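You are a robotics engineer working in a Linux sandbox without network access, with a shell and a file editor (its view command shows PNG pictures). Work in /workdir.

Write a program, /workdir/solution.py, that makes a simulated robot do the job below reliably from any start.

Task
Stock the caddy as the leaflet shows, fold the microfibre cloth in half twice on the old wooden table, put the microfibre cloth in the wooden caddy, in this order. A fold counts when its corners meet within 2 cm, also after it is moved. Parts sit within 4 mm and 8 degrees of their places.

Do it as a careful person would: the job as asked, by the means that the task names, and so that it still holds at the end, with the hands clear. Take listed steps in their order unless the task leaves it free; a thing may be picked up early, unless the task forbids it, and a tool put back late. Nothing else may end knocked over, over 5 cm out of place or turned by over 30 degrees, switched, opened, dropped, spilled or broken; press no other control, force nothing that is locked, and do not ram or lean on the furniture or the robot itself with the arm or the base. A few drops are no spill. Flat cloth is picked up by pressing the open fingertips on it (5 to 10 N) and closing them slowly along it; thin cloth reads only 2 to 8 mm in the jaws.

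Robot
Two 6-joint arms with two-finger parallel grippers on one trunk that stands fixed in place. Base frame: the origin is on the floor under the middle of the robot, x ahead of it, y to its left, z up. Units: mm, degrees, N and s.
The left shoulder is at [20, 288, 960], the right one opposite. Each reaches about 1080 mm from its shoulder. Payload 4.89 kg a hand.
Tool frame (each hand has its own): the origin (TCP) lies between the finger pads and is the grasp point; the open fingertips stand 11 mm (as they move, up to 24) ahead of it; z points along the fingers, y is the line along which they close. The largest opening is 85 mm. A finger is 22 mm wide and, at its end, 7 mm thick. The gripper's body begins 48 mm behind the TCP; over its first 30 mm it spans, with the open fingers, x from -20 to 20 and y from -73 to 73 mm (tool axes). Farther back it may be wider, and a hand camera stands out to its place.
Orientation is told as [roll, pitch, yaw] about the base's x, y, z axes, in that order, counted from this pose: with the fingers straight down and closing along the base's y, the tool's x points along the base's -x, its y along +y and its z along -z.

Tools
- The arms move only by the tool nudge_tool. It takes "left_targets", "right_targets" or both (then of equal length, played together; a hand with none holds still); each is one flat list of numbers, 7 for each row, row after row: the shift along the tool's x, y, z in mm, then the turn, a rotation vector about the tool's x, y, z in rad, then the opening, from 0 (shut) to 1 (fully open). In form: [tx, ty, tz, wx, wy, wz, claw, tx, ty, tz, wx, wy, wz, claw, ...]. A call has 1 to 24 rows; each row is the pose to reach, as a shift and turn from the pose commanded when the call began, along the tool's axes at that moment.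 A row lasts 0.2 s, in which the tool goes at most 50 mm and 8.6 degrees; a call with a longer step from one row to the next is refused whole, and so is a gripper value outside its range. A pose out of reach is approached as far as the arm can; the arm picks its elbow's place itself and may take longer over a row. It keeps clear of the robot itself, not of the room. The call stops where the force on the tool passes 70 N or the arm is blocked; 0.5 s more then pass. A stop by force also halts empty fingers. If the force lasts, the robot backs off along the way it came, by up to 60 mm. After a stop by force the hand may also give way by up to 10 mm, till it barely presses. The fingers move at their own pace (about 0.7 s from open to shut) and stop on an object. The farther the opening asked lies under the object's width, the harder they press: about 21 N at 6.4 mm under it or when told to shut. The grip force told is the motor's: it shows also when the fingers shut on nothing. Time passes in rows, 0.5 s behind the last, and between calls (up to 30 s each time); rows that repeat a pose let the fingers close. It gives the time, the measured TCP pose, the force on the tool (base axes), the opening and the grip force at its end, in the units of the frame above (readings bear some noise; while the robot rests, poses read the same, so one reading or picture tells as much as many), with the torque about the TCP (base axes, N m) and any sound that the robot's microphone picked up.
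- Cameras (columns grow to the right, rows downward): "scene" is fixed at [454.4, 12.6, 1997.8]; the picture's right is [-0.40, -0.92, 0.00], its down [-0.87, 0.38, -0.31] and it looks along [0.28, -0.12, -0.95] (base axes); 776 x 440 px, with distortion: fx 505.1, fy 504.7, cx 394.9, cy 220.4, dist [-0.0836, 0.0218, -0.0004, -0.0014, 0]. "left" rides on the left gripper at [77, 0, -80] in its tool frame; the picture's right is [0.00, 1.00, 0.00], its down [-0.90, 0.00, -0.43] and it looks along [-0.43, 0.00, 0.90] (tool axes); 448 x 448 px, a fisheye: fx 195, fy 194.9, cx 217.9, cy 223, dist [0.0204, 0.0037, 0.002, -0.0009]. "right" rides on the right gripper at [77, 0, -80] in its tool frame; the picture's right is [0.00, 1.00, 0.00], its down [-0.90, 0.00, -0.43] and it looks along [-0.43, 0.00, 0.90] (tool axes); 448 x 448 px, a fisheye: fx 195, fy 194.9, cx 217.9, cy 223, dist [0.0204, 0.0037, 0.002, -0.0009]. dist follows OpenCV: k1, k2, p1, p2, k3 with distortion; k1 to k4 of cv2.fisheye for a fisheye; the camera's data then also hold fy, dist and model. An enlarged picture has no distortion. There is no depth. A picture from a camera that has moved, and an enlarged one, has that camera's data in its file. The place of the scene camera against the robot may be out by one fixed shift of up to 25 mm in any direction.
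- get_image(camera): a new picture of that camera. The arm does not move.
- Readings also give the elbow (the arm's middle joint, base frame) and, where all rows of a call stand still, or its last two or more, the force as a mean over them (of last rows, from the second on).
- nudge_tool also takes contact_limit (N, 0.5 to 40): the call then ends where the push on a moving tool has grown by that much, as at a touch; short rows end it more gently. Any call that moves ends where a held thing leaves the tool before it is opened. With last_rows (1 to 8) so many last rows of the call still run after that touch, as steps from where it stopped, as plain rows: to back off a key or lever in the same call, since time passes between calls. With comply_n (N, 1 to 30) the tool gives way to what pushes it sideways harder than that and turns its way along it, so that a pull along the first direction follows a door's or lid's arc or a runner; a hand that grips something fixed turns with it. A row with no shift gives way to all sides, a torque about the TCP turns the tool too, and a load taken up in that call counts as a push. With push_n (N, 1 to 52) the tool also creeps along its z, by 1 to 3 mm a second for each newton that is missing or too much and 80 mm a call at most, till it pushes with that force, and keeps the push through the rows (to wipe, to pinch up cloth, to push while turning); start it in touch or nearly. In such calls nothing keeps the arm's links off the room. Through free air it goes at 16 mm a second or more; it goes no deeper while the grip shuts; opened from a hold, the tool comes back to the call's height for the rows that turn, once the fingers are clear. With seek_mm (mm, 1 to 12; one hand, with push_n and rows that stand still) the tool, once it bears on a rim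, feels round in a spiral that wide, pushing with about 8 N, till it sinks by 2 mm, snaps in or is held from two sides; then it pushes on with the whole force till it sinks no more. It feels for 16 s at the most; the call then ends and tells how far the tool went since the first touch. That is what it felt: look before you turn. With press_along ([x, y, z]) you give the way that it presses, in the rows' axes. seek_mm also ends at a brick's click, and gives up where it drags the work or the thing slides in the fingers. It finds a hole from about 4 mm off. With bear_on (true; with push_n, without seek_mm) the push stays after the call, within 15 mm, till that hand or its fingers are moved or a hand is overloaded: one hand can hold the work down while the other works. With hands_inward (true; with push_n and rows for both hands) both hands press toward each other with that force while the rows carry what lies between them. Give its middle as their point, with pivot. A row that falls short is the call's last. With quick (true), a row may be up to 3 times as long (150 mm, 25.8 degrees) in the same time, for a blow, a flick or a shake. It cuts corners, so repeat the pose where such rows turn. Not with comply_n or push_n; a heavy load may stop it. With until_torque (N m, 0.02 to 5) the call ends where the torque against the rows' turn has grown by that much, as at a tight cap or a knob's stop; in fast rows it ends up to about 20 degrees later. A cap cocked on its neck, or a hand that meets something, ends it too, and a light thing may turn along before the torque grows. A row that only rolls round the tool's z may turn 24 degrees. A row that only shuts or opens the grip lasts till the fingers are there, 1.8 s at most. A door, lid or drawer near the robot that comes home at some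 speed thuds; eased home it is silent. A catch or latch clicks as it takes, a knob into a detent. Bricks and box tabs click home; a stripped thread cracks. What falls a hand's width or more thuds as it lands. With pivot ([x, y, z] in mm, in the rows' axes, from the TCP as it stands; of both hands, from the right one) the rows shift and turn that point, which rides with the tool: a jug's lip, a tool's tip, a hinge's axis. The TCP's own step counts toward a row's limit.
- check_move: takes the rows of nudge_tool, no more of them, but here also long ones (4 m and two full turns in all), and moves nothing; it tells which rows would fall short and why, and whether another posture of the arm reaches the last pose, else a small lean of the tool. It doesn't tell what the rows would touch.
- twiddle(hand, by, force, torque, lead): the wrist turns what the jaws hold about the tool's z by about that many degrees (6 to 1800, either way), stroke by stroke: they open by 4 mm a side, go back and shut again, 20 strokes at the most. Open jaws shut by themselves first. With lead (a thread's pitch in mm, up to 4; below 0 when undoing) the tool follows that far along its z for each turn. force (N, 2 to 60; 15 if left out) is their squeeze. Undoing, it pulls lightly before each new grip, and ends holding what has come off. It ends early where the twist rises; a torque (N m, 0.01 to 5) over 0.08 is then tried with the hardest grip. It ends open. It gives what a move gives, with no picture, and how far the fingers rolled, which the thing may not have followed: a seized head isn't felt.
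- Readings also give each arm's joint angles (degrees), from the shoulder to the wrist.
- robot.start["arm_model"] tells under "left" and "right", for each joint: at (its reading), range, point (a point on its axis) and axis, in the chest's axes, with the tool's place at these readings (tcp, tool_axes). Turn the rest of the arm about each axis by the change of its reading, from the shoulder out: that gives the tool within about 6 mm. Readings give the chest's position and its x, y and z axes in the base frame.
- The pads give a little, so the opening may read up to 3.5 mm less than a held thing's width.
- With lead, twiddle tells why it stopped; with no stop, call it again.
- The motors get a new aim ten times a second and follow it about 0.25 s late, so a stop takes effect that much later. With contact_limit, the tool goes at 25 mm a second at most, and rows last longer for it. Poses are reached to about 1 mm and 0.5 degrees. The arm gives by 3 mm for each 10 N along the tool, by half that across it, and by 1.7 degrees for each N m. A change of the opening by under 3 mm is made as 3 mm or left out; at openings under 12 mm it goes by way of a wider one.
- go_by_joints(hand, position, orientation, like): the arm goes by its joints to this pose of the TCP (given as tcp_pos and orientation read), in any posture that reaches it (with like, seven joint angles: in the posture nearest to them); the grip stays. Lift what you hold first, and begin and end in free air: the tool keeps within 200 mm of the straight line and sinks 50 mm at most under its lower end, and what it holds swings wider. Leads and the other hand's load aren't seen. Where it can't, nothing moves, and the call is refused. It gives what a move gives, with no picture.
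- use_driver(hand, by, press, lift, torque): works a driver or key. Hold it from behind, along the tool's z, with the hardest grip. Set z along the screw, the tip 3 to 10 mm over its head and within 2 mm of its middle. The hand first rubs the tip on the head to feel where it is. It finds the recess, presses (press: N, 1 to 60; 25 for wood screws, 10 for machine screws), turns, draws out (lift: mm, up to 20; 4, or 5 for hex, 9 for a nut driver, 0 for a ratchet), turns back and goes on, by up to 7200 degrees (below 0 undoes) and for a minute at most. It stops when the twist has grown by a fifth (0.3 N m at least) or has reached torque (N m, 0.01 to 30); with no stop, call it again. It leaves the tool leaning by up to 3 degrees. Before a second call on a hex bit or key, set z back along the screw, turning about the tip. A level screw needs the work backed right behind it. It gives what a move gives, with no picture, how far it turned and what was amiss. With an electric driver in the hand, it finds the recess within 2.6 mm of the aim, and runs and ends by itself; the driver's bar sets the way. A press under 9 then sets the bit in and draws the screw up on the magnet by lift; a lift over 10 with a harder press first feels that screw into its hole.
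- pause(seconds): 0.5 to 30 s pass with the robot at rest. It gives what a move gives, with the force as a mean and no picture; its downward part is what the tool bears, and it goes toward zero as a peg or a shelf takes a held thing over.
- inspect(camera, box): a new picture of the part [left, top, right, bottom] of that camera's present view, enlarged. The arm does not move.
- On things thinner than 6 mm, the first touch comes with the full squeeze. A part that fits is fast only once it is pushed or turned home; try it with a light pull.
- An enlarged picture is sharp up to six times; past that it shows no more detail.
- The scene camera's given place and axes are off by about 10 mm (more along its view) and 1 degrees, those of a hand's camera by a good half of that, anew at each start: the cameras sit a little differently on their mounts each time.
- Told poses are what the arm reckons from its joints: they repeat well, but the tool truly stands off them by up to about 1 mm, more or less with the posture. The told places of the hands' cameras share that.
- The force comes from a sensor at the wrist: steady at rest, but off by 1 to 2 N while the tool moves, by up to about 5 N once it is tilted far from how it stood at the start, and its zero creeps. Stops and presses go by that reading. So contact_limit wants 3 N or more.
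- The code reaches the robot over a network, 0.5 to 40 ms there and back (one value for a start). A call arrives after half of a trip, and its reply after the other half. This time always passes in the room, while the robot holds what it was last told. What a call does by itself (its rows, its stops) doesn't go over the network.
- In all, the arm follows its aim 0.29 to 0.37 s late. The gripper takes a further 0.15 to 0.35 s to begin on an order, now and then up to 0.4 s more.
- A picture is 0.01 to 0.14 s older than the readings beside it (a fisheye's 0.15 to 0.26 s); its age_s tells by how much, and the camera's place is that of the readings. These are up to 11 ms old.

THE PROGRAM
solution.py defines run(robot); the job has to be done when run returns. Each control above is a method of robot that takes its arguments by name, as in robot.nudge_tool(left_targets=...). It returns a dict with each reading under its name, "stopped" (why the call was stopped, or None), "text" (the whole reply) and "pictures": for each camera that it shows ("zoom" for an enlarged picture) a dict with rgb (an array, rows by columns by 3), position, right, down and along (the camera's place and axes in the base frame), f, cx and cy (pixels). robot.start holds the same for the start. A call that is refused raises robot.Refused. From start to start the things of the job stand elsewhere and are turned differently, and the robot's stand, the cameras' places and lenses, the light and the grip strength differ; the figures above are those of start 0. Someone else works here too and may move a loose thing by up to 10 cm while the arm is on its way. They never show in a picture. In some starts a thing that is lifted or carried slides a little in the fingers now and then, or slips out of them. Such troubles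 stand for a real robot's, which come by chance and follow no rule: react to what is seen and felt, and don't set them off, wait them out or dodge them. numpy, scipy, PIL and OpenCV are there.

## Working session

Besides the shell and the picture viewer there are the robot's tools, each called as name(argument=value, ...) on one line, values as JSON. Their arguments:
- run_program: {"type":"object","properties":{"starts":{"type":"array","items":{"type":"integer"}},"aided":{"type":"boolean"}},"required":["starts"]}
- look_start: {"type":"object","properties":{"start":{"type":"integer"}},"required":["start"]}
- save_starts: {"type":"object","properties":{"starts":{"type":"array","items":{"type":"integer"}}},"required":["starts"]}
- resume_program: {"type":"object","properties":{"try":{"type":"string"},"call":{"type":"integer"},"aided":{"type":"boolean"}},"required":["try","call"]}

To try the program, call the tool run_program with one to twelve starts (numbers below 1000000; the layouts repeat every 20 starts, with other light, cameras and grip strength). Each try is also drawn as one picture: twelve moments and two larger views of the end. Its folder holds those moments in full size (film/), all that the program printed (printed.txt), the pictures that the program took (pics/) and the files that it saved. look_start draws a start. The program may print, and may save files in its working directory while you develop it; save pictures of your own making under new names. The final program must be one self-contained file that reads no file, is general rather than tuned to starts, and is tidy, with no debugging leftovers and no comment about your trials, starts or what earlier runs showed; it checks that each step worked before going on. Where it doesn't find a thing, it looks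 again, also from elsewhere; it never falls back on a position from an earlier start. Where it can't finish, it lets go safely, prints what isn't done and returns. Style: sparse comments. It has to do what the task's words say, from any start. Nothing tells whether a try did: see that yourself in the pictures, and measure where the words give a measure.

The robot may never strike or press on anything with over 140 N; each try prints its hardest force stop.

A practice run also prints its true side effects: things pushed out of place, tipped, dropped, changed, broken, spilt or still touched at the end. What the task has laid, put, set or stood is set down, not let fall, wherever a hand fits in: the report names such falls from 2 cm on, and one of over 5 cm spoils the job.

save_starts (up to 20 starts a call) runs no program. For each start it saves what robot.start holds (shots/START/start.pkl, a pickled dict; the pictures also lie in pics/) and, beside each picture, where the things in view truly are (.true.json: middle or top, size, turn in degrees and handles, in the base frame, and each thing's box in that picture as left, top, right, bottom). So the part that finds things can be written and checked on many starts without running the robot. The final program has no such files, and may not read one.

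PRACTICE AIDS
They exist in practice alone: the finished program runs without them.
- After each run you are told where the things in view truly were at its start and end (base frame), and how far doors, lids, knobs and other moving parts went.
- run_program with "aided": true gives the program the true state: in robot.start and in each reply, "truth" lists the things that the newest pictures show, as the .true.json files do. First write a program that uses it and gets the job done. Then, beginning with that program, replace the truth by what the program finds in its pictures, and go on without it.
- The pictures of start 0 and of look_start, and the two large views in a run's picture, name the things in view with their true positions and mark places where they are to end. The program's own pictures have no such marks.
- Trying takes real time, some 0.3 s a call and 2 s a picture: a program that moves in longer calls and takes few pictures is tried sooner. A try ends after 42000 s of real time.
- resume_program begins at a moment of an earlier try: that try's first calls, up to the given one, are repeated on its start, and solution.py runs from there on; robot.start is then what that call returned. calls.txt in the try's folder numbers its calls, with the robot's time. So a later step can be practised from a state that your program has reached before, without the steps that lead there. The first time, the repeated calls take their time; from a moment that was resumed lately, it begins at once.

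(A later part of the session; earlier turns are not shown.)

```bash
cd /workdir && cat dev/head.py dev/geo.py dev/see.py dev/items.py
```

```text
"""Stock the caddy as its leaflet shows, fold the cloth in half twice and lay it in the caddy."""
from collections import namedtuple
from contextlib import suppress
from functools import partial

import cv2
import numpy as np
from scipy.ndimage import gaussian_filter1d, maximum_filter
from scipy.optimize import least_squares
from scipy.sparse import coo_matrix
from scipy.sparse.csgraph import dijkstra
from scipy.spatial.distance import cdist
from scipy.spatial.transform import Rotation as Rot

HANDS = ('left', 'right')
BASES = {'left': np.array([60.0, 420.0, 960.0]), 'right': np.array([60.0, -420.0, 960.0])}
OUTWARD = {'left': np.array([0.0, 130.0, 0.0]), 'right': np.array([0.0, -130.0, 0.0])}
UP = np.array([0.0, 0.0, 1.0])
TABLE = 750.0
RIM, FLOOR = TABLE + 30, TABLE + 6
LIFT = 20.0
ABOVE_ALL = TABLE + 140

# In the leaflet's order. hole: x, y, radius in the caddy's frame (x toward the holes).
# parts: stacked cylinders (from, to, radius, colour). hold: height and width where it is gripped.
Kind = namedtuple('Kind', 'name hole hold parts')
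KINDS = [
    Kind('screw jar', (120, -58, 28), (44, 56),
         ((1.5, 27.5, 27, 'orange'), (27.5, 49, 27.2, 'any'), (49, 52, 26, 'orange'), (52, 59, 28, 'orange'),
          (59, 61, 26.5, 'orange'))),
    Kind('grease tub', (122, 58, 24), (40, 48),
         ((1.5, 44, 23, 'green'), (44, 50, 24, 'green'), (50, 52, 22.5, 'green'))),
    Kind('cleaner can', (76, 0, 20), (76, 38),
         ((1.5, 87, 19, 'blue'), (87, 90, 17, 'blue'), (90, 109, 18, 'white'), (109, 112, 15.6, 'white'))),
    Kind('oil bottle', (69, -76, 16), (52, 30),
         ((1.5, 68, 15, 'yellow'), (68, 79.5, 7.7, 'red'), (79.5, 90, 3.6, 'red'), (90, 102, 1.8, 'red'))),
    Kind('torch', (138, 1, 14), (99, 31),
         ((1.5, 94, 13, 'black'), (94, 116, 15.5, 'black'), (116, 117.5, 13, 'white'))),
    Kind('brush', (69, 76, 12), (51, 22),
         ((1.5, 61, 11, 'red'), (61, 75.5, 10.3, 'any'), (75.5, 87, 10.5, 'grey'), (87, 96, 11.5, 'grey'),
          (96, 107, 8.7, 'grey'))),
]
# Hue rises from the first figure to the second and falls from the third to the fourth; then saturation's rise.
HUES = {'red': (-20, -8, 12, 17, (0.3, 0.5)), 'orange': (8, 13, 23, 28, (0.2, 0.45)),
        'yellow': (34, 39, 54, 64, (0.52, 0.66)), 'green': (70, 100, 165, 185, (0.08, 0.2)),
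        'blue': (192, 206, 235, 255, (0.14, 0.3))}


class Failed(Exception):
    """The job can't go on."""


class Retry(Exception):
    """This attempt at a step came to nothing."""


def unit(v):
    v = np.asarray(v, float)
    return v / np.maximum(np.linalg.norm(v, axis=-1, keepdims=True), 1e-9)


def at(p, z):
    return np.array([p[0], p[1], z], float)


def apart(P, q):
    """Level distance."""
    return np.linalg.norm(np.asarray(P)[..., :2] - np.asarray(q)[..., :2], axis=-1)


def turn(deg, axis=UP):
    return Rot.from_rotvec(unit(axis) * np.radians(deg)).as_matrix()


def tool(yaw=0.0, pitch=0.0, roll=0.0):
    return Rot.from_euler('xyz', [roll, pitch, yaw], degrees=True).as_matrix() @ np.diag([-1.0, 1.0, -1.0])


def rotvec(R):
    return Rot.from_matrix(R).as_rotvec()


def heading(v):
    return float(np.degrees(np.arctan2(v[1], v[0])))


def ramp(x, a, b):
    return np.clip((x - a) / (b - a), 0, 1)


def grid(*axes):
    return np.stack(np.meshgrid(*axes, indexing='ij'), -1).astype(float)


def ring(n):
    a = np.linspace(0, 2 * np.pi, n, endpoint=False)
    return np.c_[np.cos(a), np.sin(a), np.zeros(n)]


def tips(width):
    """How far the fingertips stand ahead of the TCP."""
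    return float(np.interp(width, [0, 21, 42, 64, 85], [24, 24, 22.1, 17.7, 10.7]))


def hand_boxes(width):
    """Fingers, links, body, wrist and camera as boxes in the tool's frame."""
    w, t = width / 2, tips(width)
    return np.array([[[-12, w, t - 38], [12, w + 8, t]],
                     [[-12, -w - 8, t - 38], [12, -w, t]],
                     [[-20, w + 1, -48], [20, w + 29, t - 36]],
                     [[-20, -w - 29, -48], [20, -w - 1, t - 36]],
                     [[-20, -73, -78], [20, 73, -48]],
                     [[-38, -65, -110], [38, 65, -78]],
                     [[-54, -45, -290], [45, 45, -78]],
                     [[38, -26, -120], [102, 26, -58]]], float)


def underhang(R, width):
    """How far the hand reaches below the TCP."""
    boxes = hand_boxes(width)
    return -np.minimum(boxes[:, 0] * R[2], boxes[:, 1] * R[2]).sum(1).min()


def wrist(hand, p, R):
    """The two joints behind the hand, the link that leads on from them and the normal of the arm's plane."""
    side = 1 if hand == 'left' else -1
    w = p - 242 * R[:, 2] - BASES[hand]
    a = np.arctan2(w[..., 1], w[..., 0]) + side * np.arcsin(134 / np.maximum(np.hypot(w[..., 0], w[..., 1]), 134))
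    across = np.stack([-np.sin(a), np.cos(a), 0 * a], -1)
    link = unit(np.cross(R[:, 2], across))
    return BASES[hand] + w - 100 * link + np.array([0 * across, 134 * side * across]), link, across


def posture(hand, p, R):
    """The arm's spare reach, its wrist roll and its wrist bend (degrees) at a pose of the TCP."""
    joints, link, across = wrist(hand, p, R)
    arm = joints[1] - BASES[hand]
    spare = np.minimum(817 - np.linalg.norm(arm, axis=-1), (arm * np.cross(across, UP)).sum(-1) - 130)
    return spare, np.degrees(np.arctan2(link @ R[:, 1], -link @ R[:, 0])), np.degrees(np.arccos(across @ R[:, 2]))


def reachable(hand, p, R, spare=6):
    left, roll, bend = posture(hand, p, R)
    return (left > spare) & (np.abs(roll) < 164 + 8 * (spare < 4)) & (np.abs(bend - 90) < 62 + 4 * (spare < 4))


def leaned(hand, p, R, pivot=None):
    """The pose, tipped about a point (the fingertips) toward the arm's base as far as it takes to be in reach."""
    pivot = p + tips(0) * R[:, 2] if pivot is None else pivot
    for angle in range(0, 37, 2):
        S = turn(angle, np.cross(UP, BASES[hand] - p))
        if reachable(hand, pivot + S @ (p - pivot), S @ R):
            break
    return pivot + S @ (p - pivot), S @ R


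def clearance(p, R, width, points):
    """Least distance, up to 40, of the right hand and wrist from the points and from just under the table's top."""
    joints = wrist('right', p, R)[0]
    least = min(40.0, p[2] - underhang(R, width) - TABLE + 8, joints[:, 2].min() - 62 - TABLE,
                cdist(joints, points).min() - 62)
    q = (points - p) @ R
    q = q[(np.abs(q[:, 0] - 24) < 120) & (np.abs(q[:, 1]) < 115) & (q[:, 2] < 65)]
    boxes = hand_boxes(width)
    d = np.abs(q[:, None] - boxes.mean(1)) - (boxes[:, 1] - boxes[:, 0]) / 2
    return (np.linalg.norm(np.maximum(d, 0), axis=2) + np.minimum(d.max(2), 0)).min(initial=least)


def way(hand, p0, R0, p1, R1):
    """A straight move that turns about the upright the way the wrist allows: pose(t), length, angle."""
    q = Rot.from_matrix(R1 @ R0.T).as_quat()
    twist = (np.degrees(2 * np.arctan2(q[2], q[3])) + 180) % 360 - 180
    wanted = posture(hand, p0, R0)[1] - posture(hand, p1, R1)[1]
    twist += 360 * np.round((wanted - twist) / 360)
    lean = rotvec(R0.T @ turn(-twist) @ R1)
    shift = np.asarray(p1, float) - p0

    def pose(t):
        return p0 + t * shift, turn(t * twist) @ R0 @ Rot.from_rotvec(t * lean).as_matrix()

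    return pose, np.linalg.norm(shift), abs(twist) + np.degrees(np.linalg.norm(lean))


def hand_cloud(width):
    return np.vstack([grid(*(np.linspace(a, b, int((b - a) / 9) + 2) for a, b in box.T)).reshape(-1, 3)
                      for box in hand_boxes(width)])


def lowest_levels(tops, cell, shape):
    """For each cell of a height map, the least height of the shape's origin that keeps it on top."""
    shape = shape[np.argsort(shape[:, 2])]
    offsets, first = np.unique(np.round(shape[:, :2] / cell).astype(int), axis=0, return_index=True)
    pad = np.abs(offsets).max()
    padded, levels = np.pad(tops, pad), np.zeros_like(tops)
    for (i, j), z in zip(offsets + pad, shape[first, 2]):
        np.maximum(levels, padded[i:i + tops.shape[0], j:j + tops.shape[1]] - np.float32(z), out=levels)
    return levels


def cheapest_path(costs, heights, start, end):
    """The indices of the cheapest path through a grid of (turn, x, y); climbing counts as way."""
    index = np.arange(costs.size).reshape(costs.shape)
    cuts = {-1: (slice(1, None), slice(None, -1)), 0: (slice(None), slice(None)), 1: (slice(None, -1), slice(1, None))}
    weights, rows, columns = [], [], []
    for step in ((1, 0, 0), (0, 1, 0), (0, 0, 1), (0, 1, 1), (0, 1, -1)):
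        a, b = zip(*(cuts[s] for s in step))
        weight = (costs[a] + costs[b]) * (np.linalg.norm(step) + np.abs(heights[a] - heights[b]))
        for values, part in ((weights, weight), (rows, index[a]), (columns, index[b])):
            values.append(part[np.isfinite(weight)])
    graph = coo_matrix((np.concatenate(weights), (np.concatenate(rows), np.concatenate(columns))), (costs.size,) * 2)
    before = dijkstra(graph.tocsr(), False, index[end], True)[1]
    path = [index[start]]
    while before[path[-1]] >= 0:
        path.append(before[path[-1]])
    return np.unravel_index(path, costs.shape) if path[-1] == index[end] else None


def route(start, end, shape, points, ground, margin, nearest):
    """Poses that take a shape in the right hand from start to above end, low over the ground and round the points."""
    (p0, R0), (p1, R1) = start, end
    pose, _, angle = way('right', p0, R0, p1, R1)
    poses = [pose(t) for t in np.linspace(0, 1, int(angle / 10) + 2)]
    cell, low, high = max(4, margin / 2), np.minimum(p0, p1), np.maximum(p0, p1)
    cells = grid(*(np.arange(a - 300, b + 300, cell) for a, b in zip(low[:2], high[:2])), [0])[:, :, 0]

    def index(P):
        return tuple(np.clip(np.round((P - cells[0, 0])[..., :2] / cell), 0, np.array(cells.shape[:2]) - 1).astype(int).T)

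    tops, k = ground(cells).astype('f4'), 2 * int(margin / cell) + 1
    under = cv2.erode(tops, np.ones((7, 7), 'u1'))
    np.maximum.at(tops, index(points), points[:, 2])
    tops = cv2.dilate(tops, cv2.getStructuringElement(cv2.MORPH_ELLIPSE, (k, k)))
    allowed = ((cells >= [min(low[0] - cell, max(nearest, low[0] - 150)), low[1] - 15, 0]) & (cells <= high + 120)).all(-1)
    levels, costs = np.zeros((2, len(poses), *tops.shape), 'f4')
    ball = 62 * unit(grid(np.arange(-8, 9), np.arange(-8, 9), [-4]).reshape(-1, 3))
    for i, (p, R) in enumerate(poses):
        joints = [joint - p + ball for joint in wrist('right', p, R)[0]]
        levels[i] = lowest_levels(tops, cell, np.vstack([shape @ R.T, *joints])) + LIFT
        bottom = levels[i] + (shape @ R[2]).min()
        ok = allowed & (bottom < ABOVE_ALL + 25)
        ok[ok] = reachable('right', cells[ok] + np.outer(levels[i][ok], UP), R, 2)
        costs[i] = np.where(ok, 1 + np.maximum(bottom - under, LIFT) / 6, np.inf)
    path = cheapest_path(costs, levels / cell, (0, *index(p0)), (len(poses) - 1, *index(p1)))
    if path is None:
        return None
    places = np.vstack([p0, cells[path[1:]][1:-1], p1])
    heights = maximum_filter(levels[path], 5, mode='nearest')
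    return [(at(places[i], heights[i]), poses[path[0][i]][1]) for i in [*range(0, len(heights) - 1, 2), -1]]


class Boxes:
    """Boxes in a frame, as something that hides the view."""

    def __init__(self, p, R, boxes):
        self.p, self.R, self.boxes = p, R, np.array(boxes, float)

    def blocks(self, eye, P, grow=0.0):
        o, d = (eye - self.p) @ self.R, (P - eye) @ self.R
        d = np.where(np.abs(d) < 1e-6, 1e-6, d)
        hit = np.zeros(P.shape[:-1], bool)
        for low, high in self.boxes:
            a, b = (low - grow - o) / d, (high + grow - o) / d
            enter, leave = np.minimum(a, b).max(-1), np.maximum(a, b).min(-1)
            hit |= (enter <= leave) & (enter <= 1) & (leave >= 0)
        return hit


class View:
    """A picture with its camera. fix: how that camera truly sits (shift, turn), in its own axes."""

    def __init__(self, pic, fix, hand=None):
        self.pic, self.hand = pic, hand
        self.rgb = np.asarray(pic['rgb'])
        self.f = np.array([pic['f'], pic.get('fy', pic['f'])], float)
        self.c = np.array([pic['cx'], pic['cy']]) - 0.5
        self.fisheye = pic.get('model') == 'fisheye'
        self.told = Rot.from_matrix(np.array([pic[k] for k in ('right', 'down', 'along')], float).T)
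        self.tone = np.sqrt(self.rgb.astype('f4'))
        self.tints = None
        self.mount(fix)

    def mount(self, fix):
        self.eye = np.asarray(self.pic['position'], float) + self.told.apply(fix[:3])
        self.axes = (self.told * Rot.from_rotvec(fix[3:])).as_matrix()

    def project(self, P):
        d = (P - self.eye) @ self.axes
        if self.fisheye:
            r = np.maximum(np.hypot(d[..., 0], d[..., 1]), 1e-9)
            a = np.minimum(np.arctan2(r, d[..., 2]), 1.5)
            s = a * np.polyval([*self.pic['dist'][::-1], 1], a * a) / r
        else:
            s = 1 / np.maximum(d[..., 2], 1e-3)
        return d[..., :2] * s[..., None] * self.f + self.c

    def inside(self, uv):
        ok = ((uv > 4) & (uv < np.array(self.rgb.shape[1::-1]) - 5)).all(-1)
        return ok & (np.linalg.norm(uv - self.c, axis=-1) < 212) if self.fisheye else ok

    def sees(self, P, things=()):
        """Which points are in the picture, hidden neither by the hand nor by the things."""
        p, R, width = self.hand
        ok = self.inside(self.project(P)) & ~Boxes(p, R, hand_boxes(width)[:-1]).blocks(self.eye, P)
        for thing in things:
            ok &= ~thing.blocks(self.eye, P, 1.5)
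        return ok

    def flat(self, image, P):
        uv = self.project(P).astype('f4')
        return cv2.remap(image, uv[..., 0], uv[..., 1], cv2.INTER_LINEAR, borderMode=cv2.BORDER_REPLICATE)

    def tint(self, colour):
        """How well each pixel fits a colour, from 0 to 1."""
        if self.tints is None:
            h, s, v = cv2.split(cv2.cvtColor(cv2.GaussianBlur(self.rgb.astype('f4') / 255, (0, 0), 0.6),
                                             cv2.COLOR_RGB2HSV))
            h, burnt, v = (h + 60) % 360 - 60, ramp(v, 0.9, 0.97), v / np.percentile(v, 85)
            self.tints = {name: ramp(h, a, b) * ramp(h, d, c) * ramp(s, *strong) * ramp(v, 0.06, 0.14)
                          for name, (a, b, c, d, strong) in HUES.items()}
            light_yellow = burnt * ramp(h, 48, 54) * ramp(h, 68, 62) * ramp(s, 0.14, 0.28)
            self.tints.update(white=ramp(s, 0.36, 0.16) * ramp(v, 0.25, 0.55), any=np.ones_like(v),
                              black=ramp(v, 0.5, 0.33) * ramp(s, 0.55, 0.38), pale=1 - s,
                              grey=ramp(v, 0.85, 0.55) * ramp(s, 0.4, 0.24), burnt=burnt * ramp(s, 0.45, 0.3),
                              yellow=np.maximum(self.tints['yellow'], light_yellow))
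        return self.tints[colour]

    def shows(self, colour, P):
        uv = np.round(self.project(P)).astype(int)
        return self.tint(colour)[np.clip(uv[..., 1], 0, len(self.rgb) - 1), np.clip(uv[..., 0], 0, self.rgb.shape[1] - 1)]

    def edges(self, P, T, reach, image=None):
< truncated lines 332-409 >
...0], [x1, -y, 0], [x1, y, 0], [x0, y, 0]], float)
        for a, b in zip(corners, np.roll(corners, -1, 0)):
            P.append(np.linspace(a, b, int(np.linalg.norm(b - a) / 5))[1:-1])
            T.append(np.tile(unit(b - a), (len(P[-1]), 1)))
    return np.vstack(P), np.vstack(T)


def caddy_guesses(view, near, span, filled, things, height):
    """The likeliest poses (x, y, yaw, height) of the caddy within span of a point."""
    cell, pad = 2.0, 100
    steps = np.arange(-int(span / cell) - pad, int(span / cell) + pad + 1) * cell
    G = grid(near[0] + steps, near[1] + steps, [height])[:, :, 0]
    seen = view.sees(G, things).astype('f4')
    flat = cv2.GaussianBlur(view.flat(view.tone, G), (0, 0), 0.7)
    gx, gy = np.gradient(flat, axis=(0, 1))
    energy = (gx * gx + gy * gy).sum(2) + 0.05
    fields = [cv2.GaussianBlur(f / energy * seen, (0, 0), 0.7) for f in ((gx * gx - gy * gy).sum(2), 2 * (gx * gy).sum(2))]
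    P, T = caddy_edges(filled)
    guesses = []
    for yaw in np.arange(-42, 42.1, 1.5):
        i, j = np.round((P @ turn(yaw).T)[:, :2] / cell + pad).astype(int).T
        t = T @ turn(yaw).T
        masks = np.zeros((3, 2 * pad + 1, 2 * pad + 1), 'f4')
        masks[:, i, j] = t[:, 1] ** 2 - t[:, 0] ** 2, -2 * t[:, 0] * t[:, 1], np.ones(len(t))
        a, b, count = (cv2.matchTemplate(f, m, cv2.TM_CCORR) for f, m in zip(fields + [seen], masks))
        score = (a + b) / np.maximum(count, 0.45 * len(P))
        for _ in range(2):
            i, j = np.unravel_index(score.argmax(), score.shape)
            guesses.append((score[i, j], np.r_[G[i + pad, j + pad, :2], yaw, height]))
            score[max(i - 2, 0):i + 3, max(j - 2, 0):j + 3] = 0
    return [pose for _, pose in sorted(guesses, key=lambda g: -g[0])[:4]]


def fit_caddy(view, pose, filled, things, loose=False):
    """Refines a pose of the caddy (its height too, if loose) and rates it from 0 to 1."""
    P, T = caddy_edges(filled)

    def outline(q):
        o, R = caddy_frame(q)
        ok = view.sees(o + P @ R.T, things)
        return P[ok], T[ok]

    height = pose[3]
    pose = track(view, pose, outline, lambda q: caddy_frame(q if loose else [*q[:3], height]),
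                 (5, 4, 3, 2, 1.5) if loose else (2.5, 2, 1.2), lambda q: [0.01 * (q[3] - height)])
    (p, t), (o, R) = outline(pose), caddy_frame(pose)
    if len(p) < 40:
        return pose, 0.0
    return pose, view.support(o + p @ R.T, t @ R.T, 1.2 if loose else 0.7).sum() / max(len(p), 0.3 * len(P))


def find_caddy(view, near, span, filled=(), things=(), height=RIM, loose=False):
    guesses = caddy_guesses(view, near, span, filled, things, height)
    return max((fit_caddy(view, g, filled, things, loose) for g in guesses), key=lambda fit: fit[1])


def calibrate(views, poses):
    """The camera's true mounting and the caddy's pose from several views of it, with the share of edges that agree."""
    P, T = caddy_edges(())
    poses = list(poses)
    x = np.r_[np.zeros(6), np.mean(poses, 0)]
    for reach in (4, 2.5):
        marks = []
        for view, pose in zip(views, poses):
            o, R = caddy_frame(pose)
            ok = view.sees(o + P @ R.T)
            found, n, strength = view.edges(o + P[ok] @ R.T, T[ok] @ R.T, reach)
            marks.append((P[ok][strength > 0.08], found[strength > 0.08], n[strength > 0.08]))

        def residuals(x):
            o, R = caddy_frame(x[6:])
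            for view in views:
                view.mount(x[:6] * MOUNT)
            return np.concatenate([v.misfit(o + p @ R.T, found, n) for v, (p, found, n) in zip(views, marks)])

        x = solve(residuals, x)
        agree = np.split(np.abs(residuals(x)) < 1.5, np.cumsum([len(m[0]) for m in marks])[:-1])
        poses = [x[6:]] * len(views)
    return x[:6] * MOUNT, x[6:], min(a.mean() for a in agree)


MOUNT = np.array([1, 1, 1, 0.003, 0.003, 0.003])


SIDEWAYS = grid(np.arange(-8, 9, 2), np.arange(-8, 9, 2), [0]).reshape(-1, 3)
STANDING, LYING, LEANING = np.array([[9, 9, 0, 0, 0], [5, 0, 5, 0, 6], [5, 3, 5, 6, 6]])


def upright(axis):
    """A frame whose z is the axis."""
    x = unit(np.cross([0.0, 1.0, 0.0] if abs(axis[2]) > 0.8 else UP, axis))
    return np.c_[x, np.cross(axis, x), axis]


class Thing:
    """One of the round items, by the middle of its foot and its axis."""

    def __init__(self, kind, foot, axis=UP):
        self.kind, self.foot, self.axis = kind, np.array(foot, float), unit(axis)
        self.frame = upright(self.axis)
        self.length = kind.parts[-1][1]
        self.radius = max(part[2] for part in kind.parts)
        self.middle = self.foot + self.axis * self.length / 2
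        self.stands = self.axis[2] > 0.96

    def moved(self, p, R):
        return Thing(self.kind, p + R @ self.foot, R @ self.axis)

    def cloud(self):
        P = [[0, 0, z] + r * ring(int(r) + 6) for a, b, r, _ in self.kind.parts
             for z in np.linspace(a, b, int((b - a) / 9) + 2)]
        P += [[0, 0, z] + r * ring(int(r) + 1) for z in (0, self.length) for r in (0, self.kind.parts[-1][2] / 2)]
        return self.foot + np.vstack(P) @ self.frame.T

    def blocks(self, eye, P, grow=0.0, reach=1.0):
        """Which lines of sight from the eye to the points pass through it."""
        o, d = (eye - self.foot) @ self.frame, (P - eye) @ self.frame
        dz = np.where(np.abs(d[..., 2]) < 1e-6, 1e-6, d[..., 2])
        closest = -(d[..., :2] @ o[:2]) / np.maximum((d[..., :2] ** 2).sum(-1), 1e-9)
        hit = np.zeros(P.shape[:-1], bool)
        for a, b, r, _ in self.kind.parts:
            ta, tb = (a - grow - o[2]) / dz, (b + grow - o[2]) / dz
            lo, hi = np.maximum(np.minimum(ta, tb), 0), np.minimum(np.maximum(ta, tb), reach)
            t = np.clip(closest, lo, hi)[..., None]
            hit |= (lo < hi) & (np.linalg.norm(o[:2] + t * d[..., :2], axis=-1) < r + grow)
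        return hit

    def outline(self, view, things=()):
        """Points and tangents, in its own frame, of its contour and of the borders between its colours."""
        eye = (view.eye - self.foot) @ self.frame
        P, T, border = [], [], []
        parts = self.kind.parts
        for i, (a, b, r, colour) in enumerate(parts):
            n = ring(int(3 * r) + 4)
            for z, other in ((a, parts[max(i - 1, 0)][3]), (b, colour)):
                P.append([0, 0, z] + r * n)
                T.append(np.cross(UP, n))
                border += [other != colour] * len(n)
            if np.hypot(*eye[:2]) > r + 1:
                angle = np.degrees(np.arccos(r / np.hypot(*eye[:2])))
                count = max(0, int((b - a) / 2.5))
                for side in (-1, 1):
                    edge = r * turn(heading(eye) + side * angle)[:, 0]
                    P.append(edge + np.linspace(a, b, count + 2)[1:-1, None] * UP)
                    T.append(np.tile(UP, (count, 1)))
                    border += [False] * count
        P, T = np.vstack(P), np.vstack(T)
        W = self.foot + P @ self.frame.T
        ok = np.where(border, ~self.blocks(view.eye, W, -0.1), ~self.blocks(view.eye, W, -0.1, 9.0))
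        ok &= view.sees(W, things)
        return P[ok], T[ok]

    def skin(self):
        """Points, normals, areas and colours of its surface, in its own frame."""
        P, N, area, colours = [], [], [], []
        parts = self.kind.parts
        for a, b, r, colour in parts:
            count = int((b - a) / 10) + 1
            for z in np.linspace(a, b, 2 * count + 1)[1::2]:
                P.append([0, 0, z] + 0.9 * r * ring(8))
                N.append(ring(8))
                area += [(b - a) / count * r * np.pi / 4] * 8
                colours += [colour] * 8
        for (_, _, r, colour), z, side in ((parts[0], 0, -1), (parts[-1], self.length, 1)):
            P.append([0, 0, z] + 0.75 * r * ring(8))
            N.append(np.tile(side * UP, (8, 1)))
            area += [r * r * np.pi / 8] * 8
            colours += [colour] * 8
        return np.vstack(P), np.vstack(N), np.array(area), colours


def fit_thing(view, thing, slack, things=(), reaches=(3, 2, 1.2)):
    """Refines a thing's pose from its edges. slack: how far it may shift and tilt along its own axes."""
    def place(q):
        q = q * slack
        return thing.foot + thing.frame @ q[:3], thing.frame @ Rot.from_rotvec([q[3] / 60, q[4] / 60, 0]).as_matrix()

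    def outline(q):
        o, R = place(q)
        now = Thing(thing.kind, o, R[:, 2])
        return [v @ now.frame.T @ R for v in now.outline(view, things)]

    o, R = place(track(view, np.zeros(5), outline, place, reaches, lambda q: np.repeat(0.4 * q, 12)))
    return Thing(thing.kind, o, R[:, 2])


def colour_match(views, kind, feet, axis, things=()):
    """How well the pictures' colours fit the item at each of these feet, from 0 to 1."""
    model = Thing(kind, np.zeros(3), axis)
    P, N, area, colours = model.skin()
    level = np.round(2 * P[:, 2] / model.length).astype(int)
    P, N, ends, colours = P @ model.frame.T, N @ model.frame.T, N[:, 2] != 0, np.array(colours)
    spine = feet[:, None] + np.outer([0.1, 0.5, 0.9], axis) * model.length
    groups = [(name, end, (colours == name) & (ends == end)) for name in set(colours) - {'any'} for end in (False, True)]
    hits, shown, weights = np.zeros((3, len(groups), len(feet)))
    around, count = np.zeros((2, len(feet)))
    for view in views:
        line = view.eye - spine[:, 1]
        size = (view.f[0] / np.linalg.norm(line, axis=1)) ** 2
        seen, line = view.sees(spine, things), unit(line)
        weight = np.maximum(line @ N.T - 0.25, 0) * area * size[:, None]
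        for i, (name, end, group) in enumerate(groups):
            w = weight[:, group] * seen[:, level[group]]
            glare = 0.25 * (end and name in HUES)
            if name in HUES and abs(axis[2]) < 0.5:
                glare = np.maximum(glare, 0.65 * view.shows('burnt', feet[:, None] + P[group]))
            hits[i] += (w * np.maximum(view.shows(name, feet[:, None] + P[group]), glare)).sum(1)
            shown[i] += w.sum(1)
            weights[i] += weight[:, group].sum(1) + 0.03 * (not end) * area[group].sum() * size
        side = unit(np.cross(axis, line) + 1e-6)[:, None] * (model.radius + 7)
        out = view.shows(kind.parts[0][3], np.concatenate([spine + side, spine - side], 1))
        around += (out * np.tile(seen, 2)).mean(1)
        count += seen.mean(1)
    share = np.sqrt(weights) / np.maximum(np.sqrt(weights).sum(0), 1e-6)
    match = np.exp((share * np.log(0.02 + (hits + 0.01 * weights) / (shown + 0.05 * weights + 1e-6))).sum(0))
    return match * (1 - 0.6 * around / np.maximum(count, 1e-6)) * ramp(count, 0.3, 0.9)


def edge_match(view, thing, things=()):
    P, T = thing.outline(view, things)
    return view.support(thing.foot + P @ thing.frame.T, T @ thing.frame.T).mean() if len(P) > 15 else 0.0


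def settle(views, thing, shifts, things):
    """Tries small shifts of a guess against colours and edges: rating, thing and the picture that shows it best."""
    outlines = [thing.outline(view, things) for view in views]
    i = np.argmax([len(P) * v.f[0] / np.linalg.norm(v.eye - thing.middle) for v, (P, _) in zip(views, outlines)])
    view, (P, T) = views[i], outlines[i]
    if len(P) < 15:
        return 0.0, thing, view
    edges = view.contrast(thing.foot + P @ thing.frame.T, T @ thing.frame.T, shifts)
    rating = edges * np.sqrt(colour_match(views, thing.kind, thing.foot + shifts, thing.axis, things))
    return rating.max(), Thing(thing.kind, thing.foot + shifts[rating.argmax()], thing.axis), view


def best_thing(views, kind, guesses, things, keep=10):
    """The best of the guesses, a list of (feet, axis), fitted to the pictures, and its rating from 0 to 1."""
    ranked = []
    for feet, axis in guesses:
        match = colour_match(views, kind, feet, axis, things) if len(feet) else np.zeros(1)
        for _ in range(8):
            i = match.argmax()
            if match[i] > 0.15:
                ranked.append((match[i], Thing(kind, feet[i], axis)))
                match = match * (np.linalg.norm(feet - feet[i], axis=1) > 14)
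    ranked.sort(key=lambda r: -r[0])
    ranked = sorted((settle(views, thing, SIDEWAYS, things) for _, thing in ranked[:keep]), key=lambda r: -r[0])
    best = None, 0.0
    for rough, thing, view in ranked[:3]:
        if rough > 0.75 * ranked[0][0]:
            rise = abs(thing.axis[2])
            thing = fit_thing(view, thing, STANDING if rise > 0.9 else LYING if rise < 0.1 else LEANING, things)
            colours = colour_match(views, kind, thing.foot[None], thing.axis, things)[0]
            best = max(best, (thing, colours * edge_match(view, thing, things)), key=lambda b: b[1])
    return best


def fallen(kind, spots, ground):
    """Guesses for an item that lies, leans or stands on its head with its middle over one of the spots."""
    length = kind.parts[-1][1]
    along, radii = np.array([(z - length / 2, r) for a, b, r, _ in kind.parts for z in (a, (a + b) / 2, b)]).T
    guesses = [(spots + length * UP, -UP)] if length < 70 else []
    for yaw, rise in grid(np.arange(0, 360, 15), [-18, 0, 18]).reshape(-1, 2):
        axis = turn(yaw) @ turn(rise, [0, -1, 0])[:, 0]
        under = ground(spots[:, None] + np.outer(along, axis))
        middles = np.c_[spots[:, :2], (under + radii - along * axis[2]).max(1)]
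        guesses.append((middles[(rise == 0) | (rise * (under[:, -1] - under[:, 0]) > 0)] - axis * length / 2, axis))
    return guesses


def held_thing(view, held, things):
    """Where the held item lies in the tool's frame now, and a rating: it may have slid or swung in the fingers."""
    p, R, _ = view.hand
    kind = held.kind
    grip = held.foot - held.axis * (held.foot[2] - 14) / held.axis[2] if held.axis[2] < -0.7 else held.middle
    best = held, 0.0
    for swings, sides in (([-5, -2.5, 0, 2.5, 5], [0]), (np.arange(-40, 41, 5), np.arange(-12, 13, 3))):
        guesses = [held.moved(p, R)]
        for swing in swings:
            S = turn(swing, [0, 1, 0])
            thing = held.moved(grip - S @ grip, S)
            slides = grid(np.arange(kind.hold[0] - held.length - 8, 7), sides).reshape(-1, 2)
            slides = slides @ [thing.axis, np.cross([0, 1, 0], thing.axis)] @ R.T
            guesses.append(settle([view], thing.moved(p, R), slides, things)[:2])
        for thing in guesses[:1] + [g[1] for g in sorted(guesses[1:], key=lambda g: -g[0])[:3]]:
            for slack in ([1, 1, 1, 0, 0], [1, 1, 1, 0.6, 0.6]):
                thing = fit_thing(view, thing, np.array(slack), things, (2, 1.2))
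                colours = colour_match([view], kind, thing.foot[None], thing.axis, things)[0]
                now = thing.moved(-p @ R, R.T)
                rating = edge_match(view, thing, things) * np.sqrt(colours)
                best = max(best, (now, rating - min(0.12, 1.2 * np.linalg.norm(now.axis - held.axis))), key=lambda b: b[1])
        if best[1] > 0.5:
            break
    return best
```

```bash
cd /workdir && cat dev/stock.py
```

```text
NOISE = np.array([[0.8], [0.012]])


def in_hand(kind, pitch, depth):
    """An item in the tool's frame, gripped at an angle to its axis with the fingertips that far past it."""
    R = tool(0, pitch)
    p = kind.hold[0] * UP - (tips(kind.hold[1]) - depth) * R[:, 2]
    return Thing(kind, -p @ R, UP @ R)


def best_pose(held, thing, gap, points, dislike, least=2.5):
    """The hand's best pose for having the held item where the thing is: score, position and rotation."""
    best = -100.0, None, None
    shut, lowest = held.kind.hold[1], thing.cloud()[:, 2].min()
    for angle in np.arange(0, 360, 7.5):
        R = thing.frame @ turn(angle) @ held.frame.T
        p = thing.foot - R @ held.foot
        if R[2, 2] > -0.46 or abs(R[2, 1]) > 0.3:
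            continue
        if not all(reachable('right', q, R) for q in (p, at(p, ABOVE_ALL + max(underhang(R, shut), p[2] - lowest)))):
            continue
        room, cost = 16.0, dislike(p, R) + 15 * abs(R[2, 1])
        for lift, width in ((0, shut + gap), (0, shut), (25, shut + gap), (55, shut + gap), (90, shut + gap)):
            if room - cost > best[0]:
                room = min(room, clearance(p + lift * UP, R, width, points))
        if room > least and room - cost > best[0]:
            best = room - cost, p, R
    return best


class Stocker:
    """Puts the items in their holes with the right hand."""

    def __init__(self, bench):
        self.bench, self.body = bench, bench.body
        self.held = self.bias = None
        self.failed = []

    def pose(self):
        return self.body.pos('right'), self.body.rot('right')

    def carried(self):
        return [self.held.moved(*self.pose())] if self.held else []

    def move(self, *stops, **options):
        """Moves through the stops and tells whether it got there; a lost item ends the attempt."""
        stopped = self.body.go(*({'right': stop} for stop in stops), **options)
        if self.held and (self.body.width('right') < 0.4 * self.held.kind.hold[1] or 'left the tool' in (stopped or '')):
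            self.held = None
            raise Retry('it slipped from the fingers')
        return not stopped

    def travel(self, p, R, claw=None):
        """Goes toward the place above a pose. A held item goes low and slowly, and only part of a long way at a time."""
        bench, start = self.bench, self.pose()
        shape = hand_cloud(max(self.body.width('right'), 85 * (claw or 0)))
        points, ground = bench.obstacles(), lambda P: np.full(P.shape[:-1], ABOVE_ALL - LIFT)
        if self.held:
            shape = np.vstack([shape, self.held.cloud()])
            points, ground = np.vstack([points, bench.caddy.cloud()]), bench.caddy.ground
        for margin in (8, 4, 0) if self.held else (24, 12, 8, 4, 0):
            stops = route(start, (p, R), shape, points, ground, margin, bench.edge + 40)
            if stops:
                break
        else:
            raise Retry('no clear way')
        note('travel', margin, len(stops), np.array([s[0] for s in stops[::6] + stops[-1:]]).round().astype(int).tolist())
        if self.held:
            self.move(*stops[:18 if len(stops) > 24 else 24], hold=2, contact_limit=5)
        elif margin < 24:
            self.move(*[(*stop, claw) for stop in stops], step=12, hold=2)
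        else:
            self.move(*[(*stop, claw) for stop in stops], hold=2)

    def goals(self, kind):
        """Where an item may be put: in its hole, else stood or laid in the compartment to be gripped anew."""
        caddy = self.bench.caddy
        back = -caddy.frame[:, 0]
        lying = caddy.point(-55, 0, FLOOR + kind.hold[1] / 2) - back * kind.parts[-1][1] / 2
        return [caddy.seated(kind), Thing(kind, caddy.point(-65, 0, FLOOR)), Thing(kind, lying, back)]

    def plan_placing(self, held, goal, now):
        bench, kind = self.bench, held.kind
        rim = at(goal.foot, RIM) + kind.hole[2] * ring(12)

        def dislike(p, R):
            seen = self.body.view_from(p + (RIM + 7 - FLOOR) * UP, R, kind.hold[1]).sees(rim, bench.things(kind))
            return 8 * (1 - seen.mean()) + 0.02 * way('right', p, now, p, R)[2]

        return best_pose(held, goal, 8, np.vstack([bench.obstacles(kind), bench.caddy.cloud()]), dislike,
                         -1 if self.held else 2.5)

    def plan_grip(self, thing):
        """The best grip of an item: how it will lie in the hand, the hand's pose, its opening and the goal it suits."""
        kind, now = thing.kind, self.pose()[1]
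        points = np.vstack([self.bench.obstacles(kind), self.bench.caddy.cloud()])

        def dislike(p, R):
            again = sum(np.linalg.norm(rotvec(R.T @ other)) < 0.6 for other in self.failed)
            return 8 * again + 0.02 * way('right', p, now, p, R)[2]

        if thing.stands:
            grips = [(pitch, 10, max(0.35 * pitch, -0.2 * pitch)) for pitch in (0, -12, 12, -24, 24, -34, 34)]
        else:
            grips = [(side * pitch, depth, -0.6 * depth) for side in (-1, 1) for depth in (10, 5, 1)
                     for pitch in (30, 38, 45, 52, 60, 75, 90, 105, 120, 135, 150)]
        best = -np.inf, None
        for gap, least in ((16, 2.5), (8, 0.5)):
            for pitch, depth, cost in grips:
                held = in_hand(kind, pitch, depth)
                score, p, R = best_pose(held, thing, gap, points, dislike, least)
                for i, goal in enumerate(self.goals(kind)):
                    further = np.linalg.norm(goal.middle - thing.middle) > 25 or goal.axis @ thing.axis < 0.9
                    if p is not None and further and score - cost - 25 * i + 16 > best[0]:
                        placing, q, _ = self.plan_placing(held, goal, R)
                        if q is not None and score - cost - 25 * i + placing > best[0]:
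                            best = score - cost - 25 * i + placing, (held, p, R, (kind.hold[1] + gap) / 85, i)
            note('plan', gap, best[0], best[1] and (best[1][4], round(np.degrees(np.arccos(min(1, -best[1][2][2, 2]))))))
            if best[1]:
                return best[1]
        raise Retry('no grip within reach')

    def search(self, kind, near):
        """Looks for an item from more and more places."""
        bench, views = self.bench, []
        bench.forget(kind)
        x, y = np.clip(near[:2], [540, -420], [800, 100])
        for eye, yaw in (((x - 50, y, 1090), 0), ((x, y - 110, 1090), 70), ((x, y + 110, 1090), -70), ((560, -400, 1130), 0),
                         ((820, -380, 1120), 0), ((700, 130, 1150), 0), ((690, -150, 1170), 120)):
            views.append(self.body.look_from(eye, tool(yaw)))
            bench.follow_caddy(views[-1])
            if len(views) > 1 and bench.locate(views[-3:], kind, (x, y), 450, 0.34, False):
                return bench.follow_things(views[-1], kind)
        raise Retry('it is nowhere to be seen')

    def sight(self, kind):
        """Looks at an item from close by; tells whether all is where it was thought to be."""
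        bench, view = self.bench, self.body.look()
        thing, places = bench.loose[kind], bench.places()
        bench.follow_caddy(view)
        seen = any(bench.locate([view], kind, thing.middle, span, least, thing.stands)
                   for span, least in ((15, 0.22), (130, 0.33)))
        if not seen or kind in bench.filled:
            raise Retry('it is not where it was')
        bench.follow_things(view, kind)
        return not bench.changed(places)

    def approach(self, kind):
        """Brings the open hand just over an item; returns the pose to grip it in and the goal that this is good for."""
        bench = self.bench
        for _ in range(5):
            held, p, R, claw, goal = self.plan_grip(bench.loose[kind])
            self.travel(p, R, claw)
            over = bench.loose[kind].cloud()[:, 2].max() + 8 + tips(85 * claw)
            if self.sight(kind) and self.move((at(p, over),), contact_limit=4) and self.sight(kind):
                p = p + at(bench.loose[kind].middle - held.moved(p, R).middle, 0)
                self.move((at(p, over),), hold=1)
                return p, goal
            self.rise()
        raise Retry('it does not keep still')

    def pick(self, kind):
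        """Grips an item; returns which goal it is to go to."""
        bench, body = self.bench, self.body
        p, goal = self.approach(kind)
        if not self.move((p,), contact_limit=4) and body.pos('right')[2] > p[2] + 4:
            raise Retry('the fingers met something')
        body.still({'right': [0] * 4})
        note('grip', body.width('right'), body.read['right_finger_force'], body.read['right_contact_force'])
        if abs(body.width('right') - kind.hold[1] + 2) > 6:
            raise Retry('the grip missed')
        thing = bench.loose.pop(kind)
        p, R = self.pose()
        seen = thing.moved(-p @ R, R.T)
        self.held, self.bias = Thing(kind, seen.foot * [1, 0, 1], seen.axis * [1, 0, 1]), np.zeros((2, 3))
        if thing.stands:
            change, rating = self.look_at_held()
            note('reference', rating, change[0], np.degrees(change[1]))
            if rating > 0.35 and np.linalg.norm(change[0]) < 6:
                self.bias = change
        if bench.caddy.ground(thing.middle) == RIM:
            self.move((p + 45 * UP,), step=10)
        return goal

    def look_at_held(self):
        """How far the held item's foot and axis seem to have moved in the fingers, and a rating."""
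        held, thing = self.held, self.carried()[0]
        view = self.body.look(np.vstack([thing.cloud(), thing.foot - 45 * thing.axis]))
        before = Thing(held.kind, *[held.foot, held.axis] + self.bias)
        now, rating = held_thing(view, before, [self.bench.caddy, *self.bench.things()])
        return np.array([now.foot - before.foot, now.axis - before.axis]), rating

    def aim(self, goal):
        """Looks at the caddy and at the held item; returns the hand's pose that brings the item to its goal."""
        bench, kind = self.bench, self.held.kind
        view = self.body.look()
        found = bench.follow_caddy(view, self.carried())
        bench.follow_things(view, held=self.carried())
        foot = self.carried()[0].foot
        if foot[2] > RIM + 12 or bench.caddy.ground(foot) < RIM:
            change, rating = self.look_at_held()
            slid, swung = (change - np.clip(change, -NOISE, NOISE)) * [1, 0, 1] * (rating > 0.35)
            self.held = Thing(kind, self.held.foot + slid, self.held.axis + swung)
            note('held', rating, change[0], np.degrees(change[1]), thing=self.carried()[0])
        return found, *self.plan_placing(self.held, self.goals(kind)[goal], self.pose()[1])[1:]

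    def place(self, goal):
        """Brings the held item to its goal and lets go of it there."""
        bench, body, kind = self.bench, self.body, self.held.kind
        found, (_, p, R) = False, self.plan_placing(self.held, self.goals(kind)[goal], self.pose()[1])
        for _ in range(18):
            here = self.pose()[0]
            if p is None and goal == 2:
                raise Retry('there is no room for the hand')
            if p is None:
                goal += 1
            elif max(way('right', *self.pose(), at(p, here[2]), R)[1:]) > 9:
                self.travel(p, R)
            elif not found:
                self.move((at(here, min(here[2] + 30, p[2] + 130)),), step=10, hold=2)
            elif self.lower(p, R, goal == 0):
                break
            found, p, R = self.aim(goal)
        else:
            raise Retry('it would not go in')
        thing, self.held = self.carried()[0], None
        self.set_down()
        if goal == 0 and thing.foot[2] < FLOOR + 5:
            bench.filled.append(kind)
        else:
            view = body.look()
            bench.follow_caddy(view, [thing])
            bench.locate([view], kind, thing.middle, 15, 0.22, thing.stands)

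    def lower(self, p, R, hole):
        """Lowers the held item till it touches; tells whether it is down."""
        body = self.body
        self.move((at(p, body.pos('right')[2]), R), hold=2)
        self.move((p - 6 * UP,), contact_limit=4)
        note('lower', body.pos('right')[2] - p[2], body.read['right_contact_force'])
        if hole and 8 < body.pos('right')[2] - p[2] < 34:
            self.move((p - 2 * UP,), step=2, contact_limit=10)
            note('again', body.pos('right') - p, body.read['right_contact_force'])
        if hole and 17 < body.pos('right')[2] - p[2] < 34:
            body.still({'right': [0, 0]}, push_n=8, seek_mm=5, press_along=(-UP @ R).tolist())
            note('seek', body.pos('right') - p, body.read['right_contact_force'])
        if body.pos('right')[2] < p[2] + 17:
            return True
        self.move((body.pos('right') + 25 * UP,), step=10, hold=2)
        return False

    def rise(self):
        p, R = self.pose()
        self.move((at(p, max(p[2], ABOVE_ALL + underhang(R, 0))),), step=25)

    def set_down(self):
        """Lowers what the hand still holds till it bears on something, lets go and rises."""
        if self.held:
            self.held = None
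            self.move((self.body.pos('right') - 200 * UP,), contact_limit=4)
        self.body.still({'right': [min(1, (self.body.width('right') + 10) / 85)] * 5})
        self.rise()

    def check(self):
        """Looks at the stocked caddy from two sides and sees to any item that isn't in its hole."""
        bench, deck = self.bench, self.bench.caddy.point(100, 0, 1060)
        views = []
        for offset, yaw, pitch in (([-130, -60, 0], 20, -20), ([-20, -130, 0], 85, -20)):
            views.append(self.body.look_from(deck + offset, tool(yaw, pitch)))
            bench.follow_caddy(views[-1])
        for kind in KINDS:
            if not bench.locate(views, kind, bench.caddy.seated(kind).foot, 10, 0.2):
                bench.forget(kind)
            self.stock(kind)

    def stock(self, kind):
        bench, trouble, self.failed = self.bench, None, []
        near = bench.caddy.top + [0, -200, 0]
        for _ in range(8):
            try:
                if kind not in bench.loose and kind not in bench.filled:
                    self.search(kind, near)
                if kind in bench.filled:
                    return
                self.place(self.pick(kind))
            except Retry as error:
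                note('RETRY', kind.name, error)
                trouble, near = error, self.body.pos('right')
                self.failed.append(self.pose()[1])
                self.set_down()
                bench.forget(kind)
        raise Failed(trouble)
```

```bash
cd /workdir && cat dev/body.py dev/bench.py dev/main.py
```

```text
PARK = (420, 520, 1080), tool(), 1


class Body:
    """The two arms and the right hand's camera."""

    def __init__(self, robot):
        self.robot = robot
        self.read = dict(robot.start)
        self.claw = {h: min(1.0, self.width(h) / 85) for h in HANDS}
        self.fix = np.zeros(6)
        pic, p, R = robot.start['pictures']['right'], self.pos('right'), self.rot('right')
        self.lens = dict(pic, **{k: R.T @ pic[k] for k in ('right', 'down', 'along')},
                         position=R.T @ (pic['position'] - p))

    def pos(self, h):
        return np.array(self.read[h + '_tcp_pos'], float)

    def rot(self, h):
        roll, pitch, yaw = self.read[h + '_orientation']
        return tool(yaw, pitch, roll)

    def width(self, h):
        return self.read[h + '_gripper_width']

    def nudge(self, **args):
        """Returns why the call ended early, or None."""
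        reply = self.robot.nudge_tool(**args)
        self.read.update(reply)
        return reply['stopped'] or next((key for key in reply if 'out of reach' in key), None)

    def play(self, paths, **options):
        """paths: for each hand a list of (position, rotation, opening)."""
        bases = {h: (self.pos(h), self.rot(h)) for h in paths}
        for i in range(0, len(next(iter(paths.values()))), 24):
            args = {}
            for h, path in paths.items():
                (p0, R0), rows = bases[h], path[i:i + 24]
                args[h + '_targets'] = [float(v) for p, R, claw in rows
                                        for v in (*(p - p0) @ R0, *rotvec(R0.T @ R), np.clip(claw, 0, 1))]
                bases[h], self.claw[h] = rows[-1][:2], rows[-1][2]
            stopped = self.nudge(**args, **options)
            if stopped:
                return stopped
        return None

    def go(self, *stops, step=42.0, hold=0, **options):
        """Each stop gives (position, rotation, opening) for the hands that move; what is None or left out stays."""
        paths = {h: [(self.pos(h), self.rot(h), self.claw[h])] for h in stops[0]}
        for stop in stops:
            ways, count = {}, 1
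            for h, path in paths.items():
                p, R, claw = (old if new is None else new for old, new in zip(path[-1], (*stop[h], None, None)))
                pose, length, angle = way(h, *path[-1][:2], p, R)
                ways[h] = pose, claw
                count = max(count, int(np.ceil(max(length / step, angle / 7.8))))
            for h, (pose, claw) in ways.items():
                paths[h] += [(*pose(t), claw) for t in np.arange(1, count + 1) / count]
        return self.play({h: path[1:] + path[-1:] * hold for h, path in paths.items()}, **options)

    def still(self, claws, **options):
        for h, rows in claws.items():
            self.claw[h] = rows[-1]
        return self.nudge(**{h + '_targets': [float(v) for claw in rows for v in (0, 0, 0, 0, 0, 0, claw)]
                             for h, rows in claws.items()}, **options)

    def view_from(self, p, R, width):
        """What the right hand's camera would cover with the hand at this pose."""
        pic = dict(self.lens, **{k: R @ self.lens[k] for k in ('right', 'down', 'along')},
                   position=p + R @ self.lens['position'])
        return View(pic, self.fix, (p, R, width))

    def left_hand(self):
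        return Boxes(self.pos('left'), self.rot('left'), hand_boxes(self.width('left')))

    def look(self, points=None):
        """A picture from the right hand, enlarged round the points where the lens allows."""
        hand = self.pos('right'), self.rot('right'), self.width('right')
        if points is not None:
            view = self.view_from(*hand)
            uv = view.project(points)
            middle, half = (uv.min(0) + uv.max(0)) / 2, max(np.ptp(uv, axis=0).max() / 2 + 8, 45)
            if half < 125 and np.linalg.norm(np.abs(middle - view.c) + half) < 215:
                box = [float(v) for v in (*(middle - half), *(middle + half))]
                return View(self.robot.inspect(camera='right', box=box)['pictures']['zoom'], self.fix, hand)
        return View(self.robot.get_image(camera='right')['pictures']['right'], self.fix, hand)

    def look_from(self, eye, R):
        p = np.array(eye, float) - R @ self.lens['position']
        while not reachable('right', p, R, 15) and p[0] > 450:
            p -= 15 * unit(at(p - BASES['right'], 0))
        self.go({'right': (p, R, 1)}, hold=2)
        return self.look()


class Bench:
    """What stands where on the table, kept up to date from the pictures."""

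    def __init__(self, body):
        self.body = body
        self.loose, self.filled = {}, []
        self.caddy = self.leaflet = self.edge = None

    def things(self, but=None):
        return [t for t in [*self.loose.values(), *map(self.caddy.seated, self.filled)] if t.kind is not but]

    def obstacles(self, but=None):
        return np.vstack([self.leaflet] + [t.cloud() for t in self.things(but)])

    def places(self):
        return {None: self.caddy.top, **{t.kind: t.middle for t in self.things()}}

    def changed(self, places):
        return any(kind not in places or np.linalg.norm(p - places[kind]) > 7 for kind, p in self.places().items())

    def survey(self):
        """Finds the caddy, learns from it how the camera truly sits, and then finds the rest."""
        body = self.body
        body.go({'left': PARK})
        for eye in ((690, -250, 1170), (640, -90, 1170), (760, -300, 1150), (600, -200, 1120)):
            body.fix = np.zeros(6)
            views = [body.look_from(eye, tool())]
            pose, rating = find_caddy(views[0], eye, 300, loose=True)
            if rating < 0.4:
                continue
            for dx, dy, z, yaw, pitch in ((60, -170, 1050, 0, 0), (40, -80, 1070, 80, 0), (-10, -40, 1040, 140, -15),
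                                          (40, 60, 1040, -80, 0), (-90, 100, 1110, 10, -25)):
                views.append(body.look_from((pose[0] + dx, pose[1] + dy, z), tool(yaw, pitch)))
            poses = [find_caddy(view, pose, 30, height=pose[3], loose=True)[0] for view in views]
            body.fix, pose, agree = calibrate(views, poses)
            self.caddy = Caddy(pose)
            foot, yaw, seen = find_leaflet([views[0], views[-1]], at(pose, TABLE))
            self.leaflet = leaflet_cloud(foot, yaw)
            self.edge, sharp = find_edge(views, self.caddy)
            note('survey', body.fix / MOUNT, pose, agree, seen, sharp)
            if agree > 0.7 and abs(pose[3] - RIM) < 4 and seen > 0.25 and sharp > 0.35:
                for kind in KINDS:
                    self.locate(views, kind, at(pose, 0) + [60, -120, 0], 380, 0.2)
                return
        raise Failed('the caddy, the leaflet and the table could not be made out')

    def locate(self, views, kind, near, span, least, stood=True):
        """Looks for an item within span of a point, in any posture, and notes where it is."""
        others, seat = [self.caddy, *self.things(kind)], self.caddy.seated(kind)
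        steps = np.arange(-span, span + 1, 5)
        spots = grid(near[0] + steps, near[1] + steps, [0]).reshape(-1, 3)
        spots = spots[spots[:, 0] > self.edge]
        spots[:, 2] = self.caddy.ground(spots)
        marks = spots[:, None] + grid([-12, 0, 12], [-12, 0, 12], [12, 35]).reshape(-1, 3)
        hint = np.mean([(view.shows(kind.parts[0][3], marks) * view.inside(view.project(marks))).max(1)
                        for view in views], 0)
        spots = spots[(hint > 0.3) | (apart(spots, near) < 20)]
        guesses = [(spots[apart(spots, seat.foot) > 7], UP), (seat.foot[None], UP)]
        thing, rating = best_thing(views, kind, guesses, others)
        if rating < (least if stood else 0.65):
            guesses = fallen(kind, spots[np.round(spots[:, :2].sum(1) / 5) % 2 == 0], self.caddy.ground)
            other, better = best_thing(views, kind, guesses, others, keep=40)
            note('fallen', better)
            if better > max(rating + 0.05, 0.3):
                thing, rating = other, better
        note('locate', kind.name, len(views), span, rating, thing=thing)
        if rating < least:
            return False
        self.forget(kind)
        if thing.stands and apart(thing.foot, seat.foot) < 7:
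            self.filled.append(kind)
        else:
            self.loose[kind] = thing
        return True

    def forget(self, kind):
        self.loose.pop(kind, None)
        self.filled = [other for other in self.filled if other is not kind]

    def follow_caddy(self, view, held=()):
        """Finds the caddy anew, in case it was moved; tells whether the picture shows it."""
        things = [*self.loose.values(), *held]
        pose, rating = fit_caddy(view, self.caddy.pose, self.filled, [*self.things(), *held])
        if rating < 0.8:
            other = find_caddy(view, pose, 130, self.filled, things, pose[3])[0]
            other, better = fit_caddy(view, other, self.filled, things + [*map(Caddy(other).seated, self.filled)])
            if better > max(rating + 0.12, 0.66):
                pose, rating = other, better
        note('caddy', rating, caddy=pose)
        if rating > 0.6:
            self.caddy = Caddy(pose)
        return rating > 0.6

    def follow_things(self, view, but=None, held=()):
        """Looks for the loose items near the hand that are no longer where they were."""
        for kind, thing in list(self.loose.items()):
            others = [self.caddy, *self.things(kind), *held]
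            spine = thing.foot + np.outer([0.1, 0.5, 0.9], thing.axis) * thing.length
            if kind is not but and np.linalg.norm(thing.middle - view.eye) < 380 and view.sees(spine, others).all():
                match = colour_match([view], kind, thing.foot[None], thing.axis, others)[0]
                if match * edge_match(view, thing, others) < 0.2:
                    self.locate([view], kind, thing.middle, 130, 0.42)


def run(robot):
    bench = Bench(Body(robot))
    stocker, folder = Stocker(bench), Folder(bench)
    steps = [('finding the things', bench.survey),
             *((f'putting the {kind.name} in its hole', partial(stocker.stock, kind)) for kind in KINDS),
             ('checking the stocked caddy', stocker.check),
             ('the first fold', partial(folder.bring_to, 1)),
             ('the second fold', partial(folder.bring_to, 2)),
             ('putting the cloth in the caddy', partial(folder.bring_to, 3))]
    for i, (name, step) in enumerate(steps):
        try:
            step()
        except Exception as error:
            print(f'Stopped at {name}: {error}. Not done:', ', '.join(name for name, _ in steps[i:]))
            with suppress(robot.Refused):
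                folder.set_down()
                stocker.set_down()
            return
    print('Done: the caddy is stocked, and the cloth lies in it, folded twice.')
```

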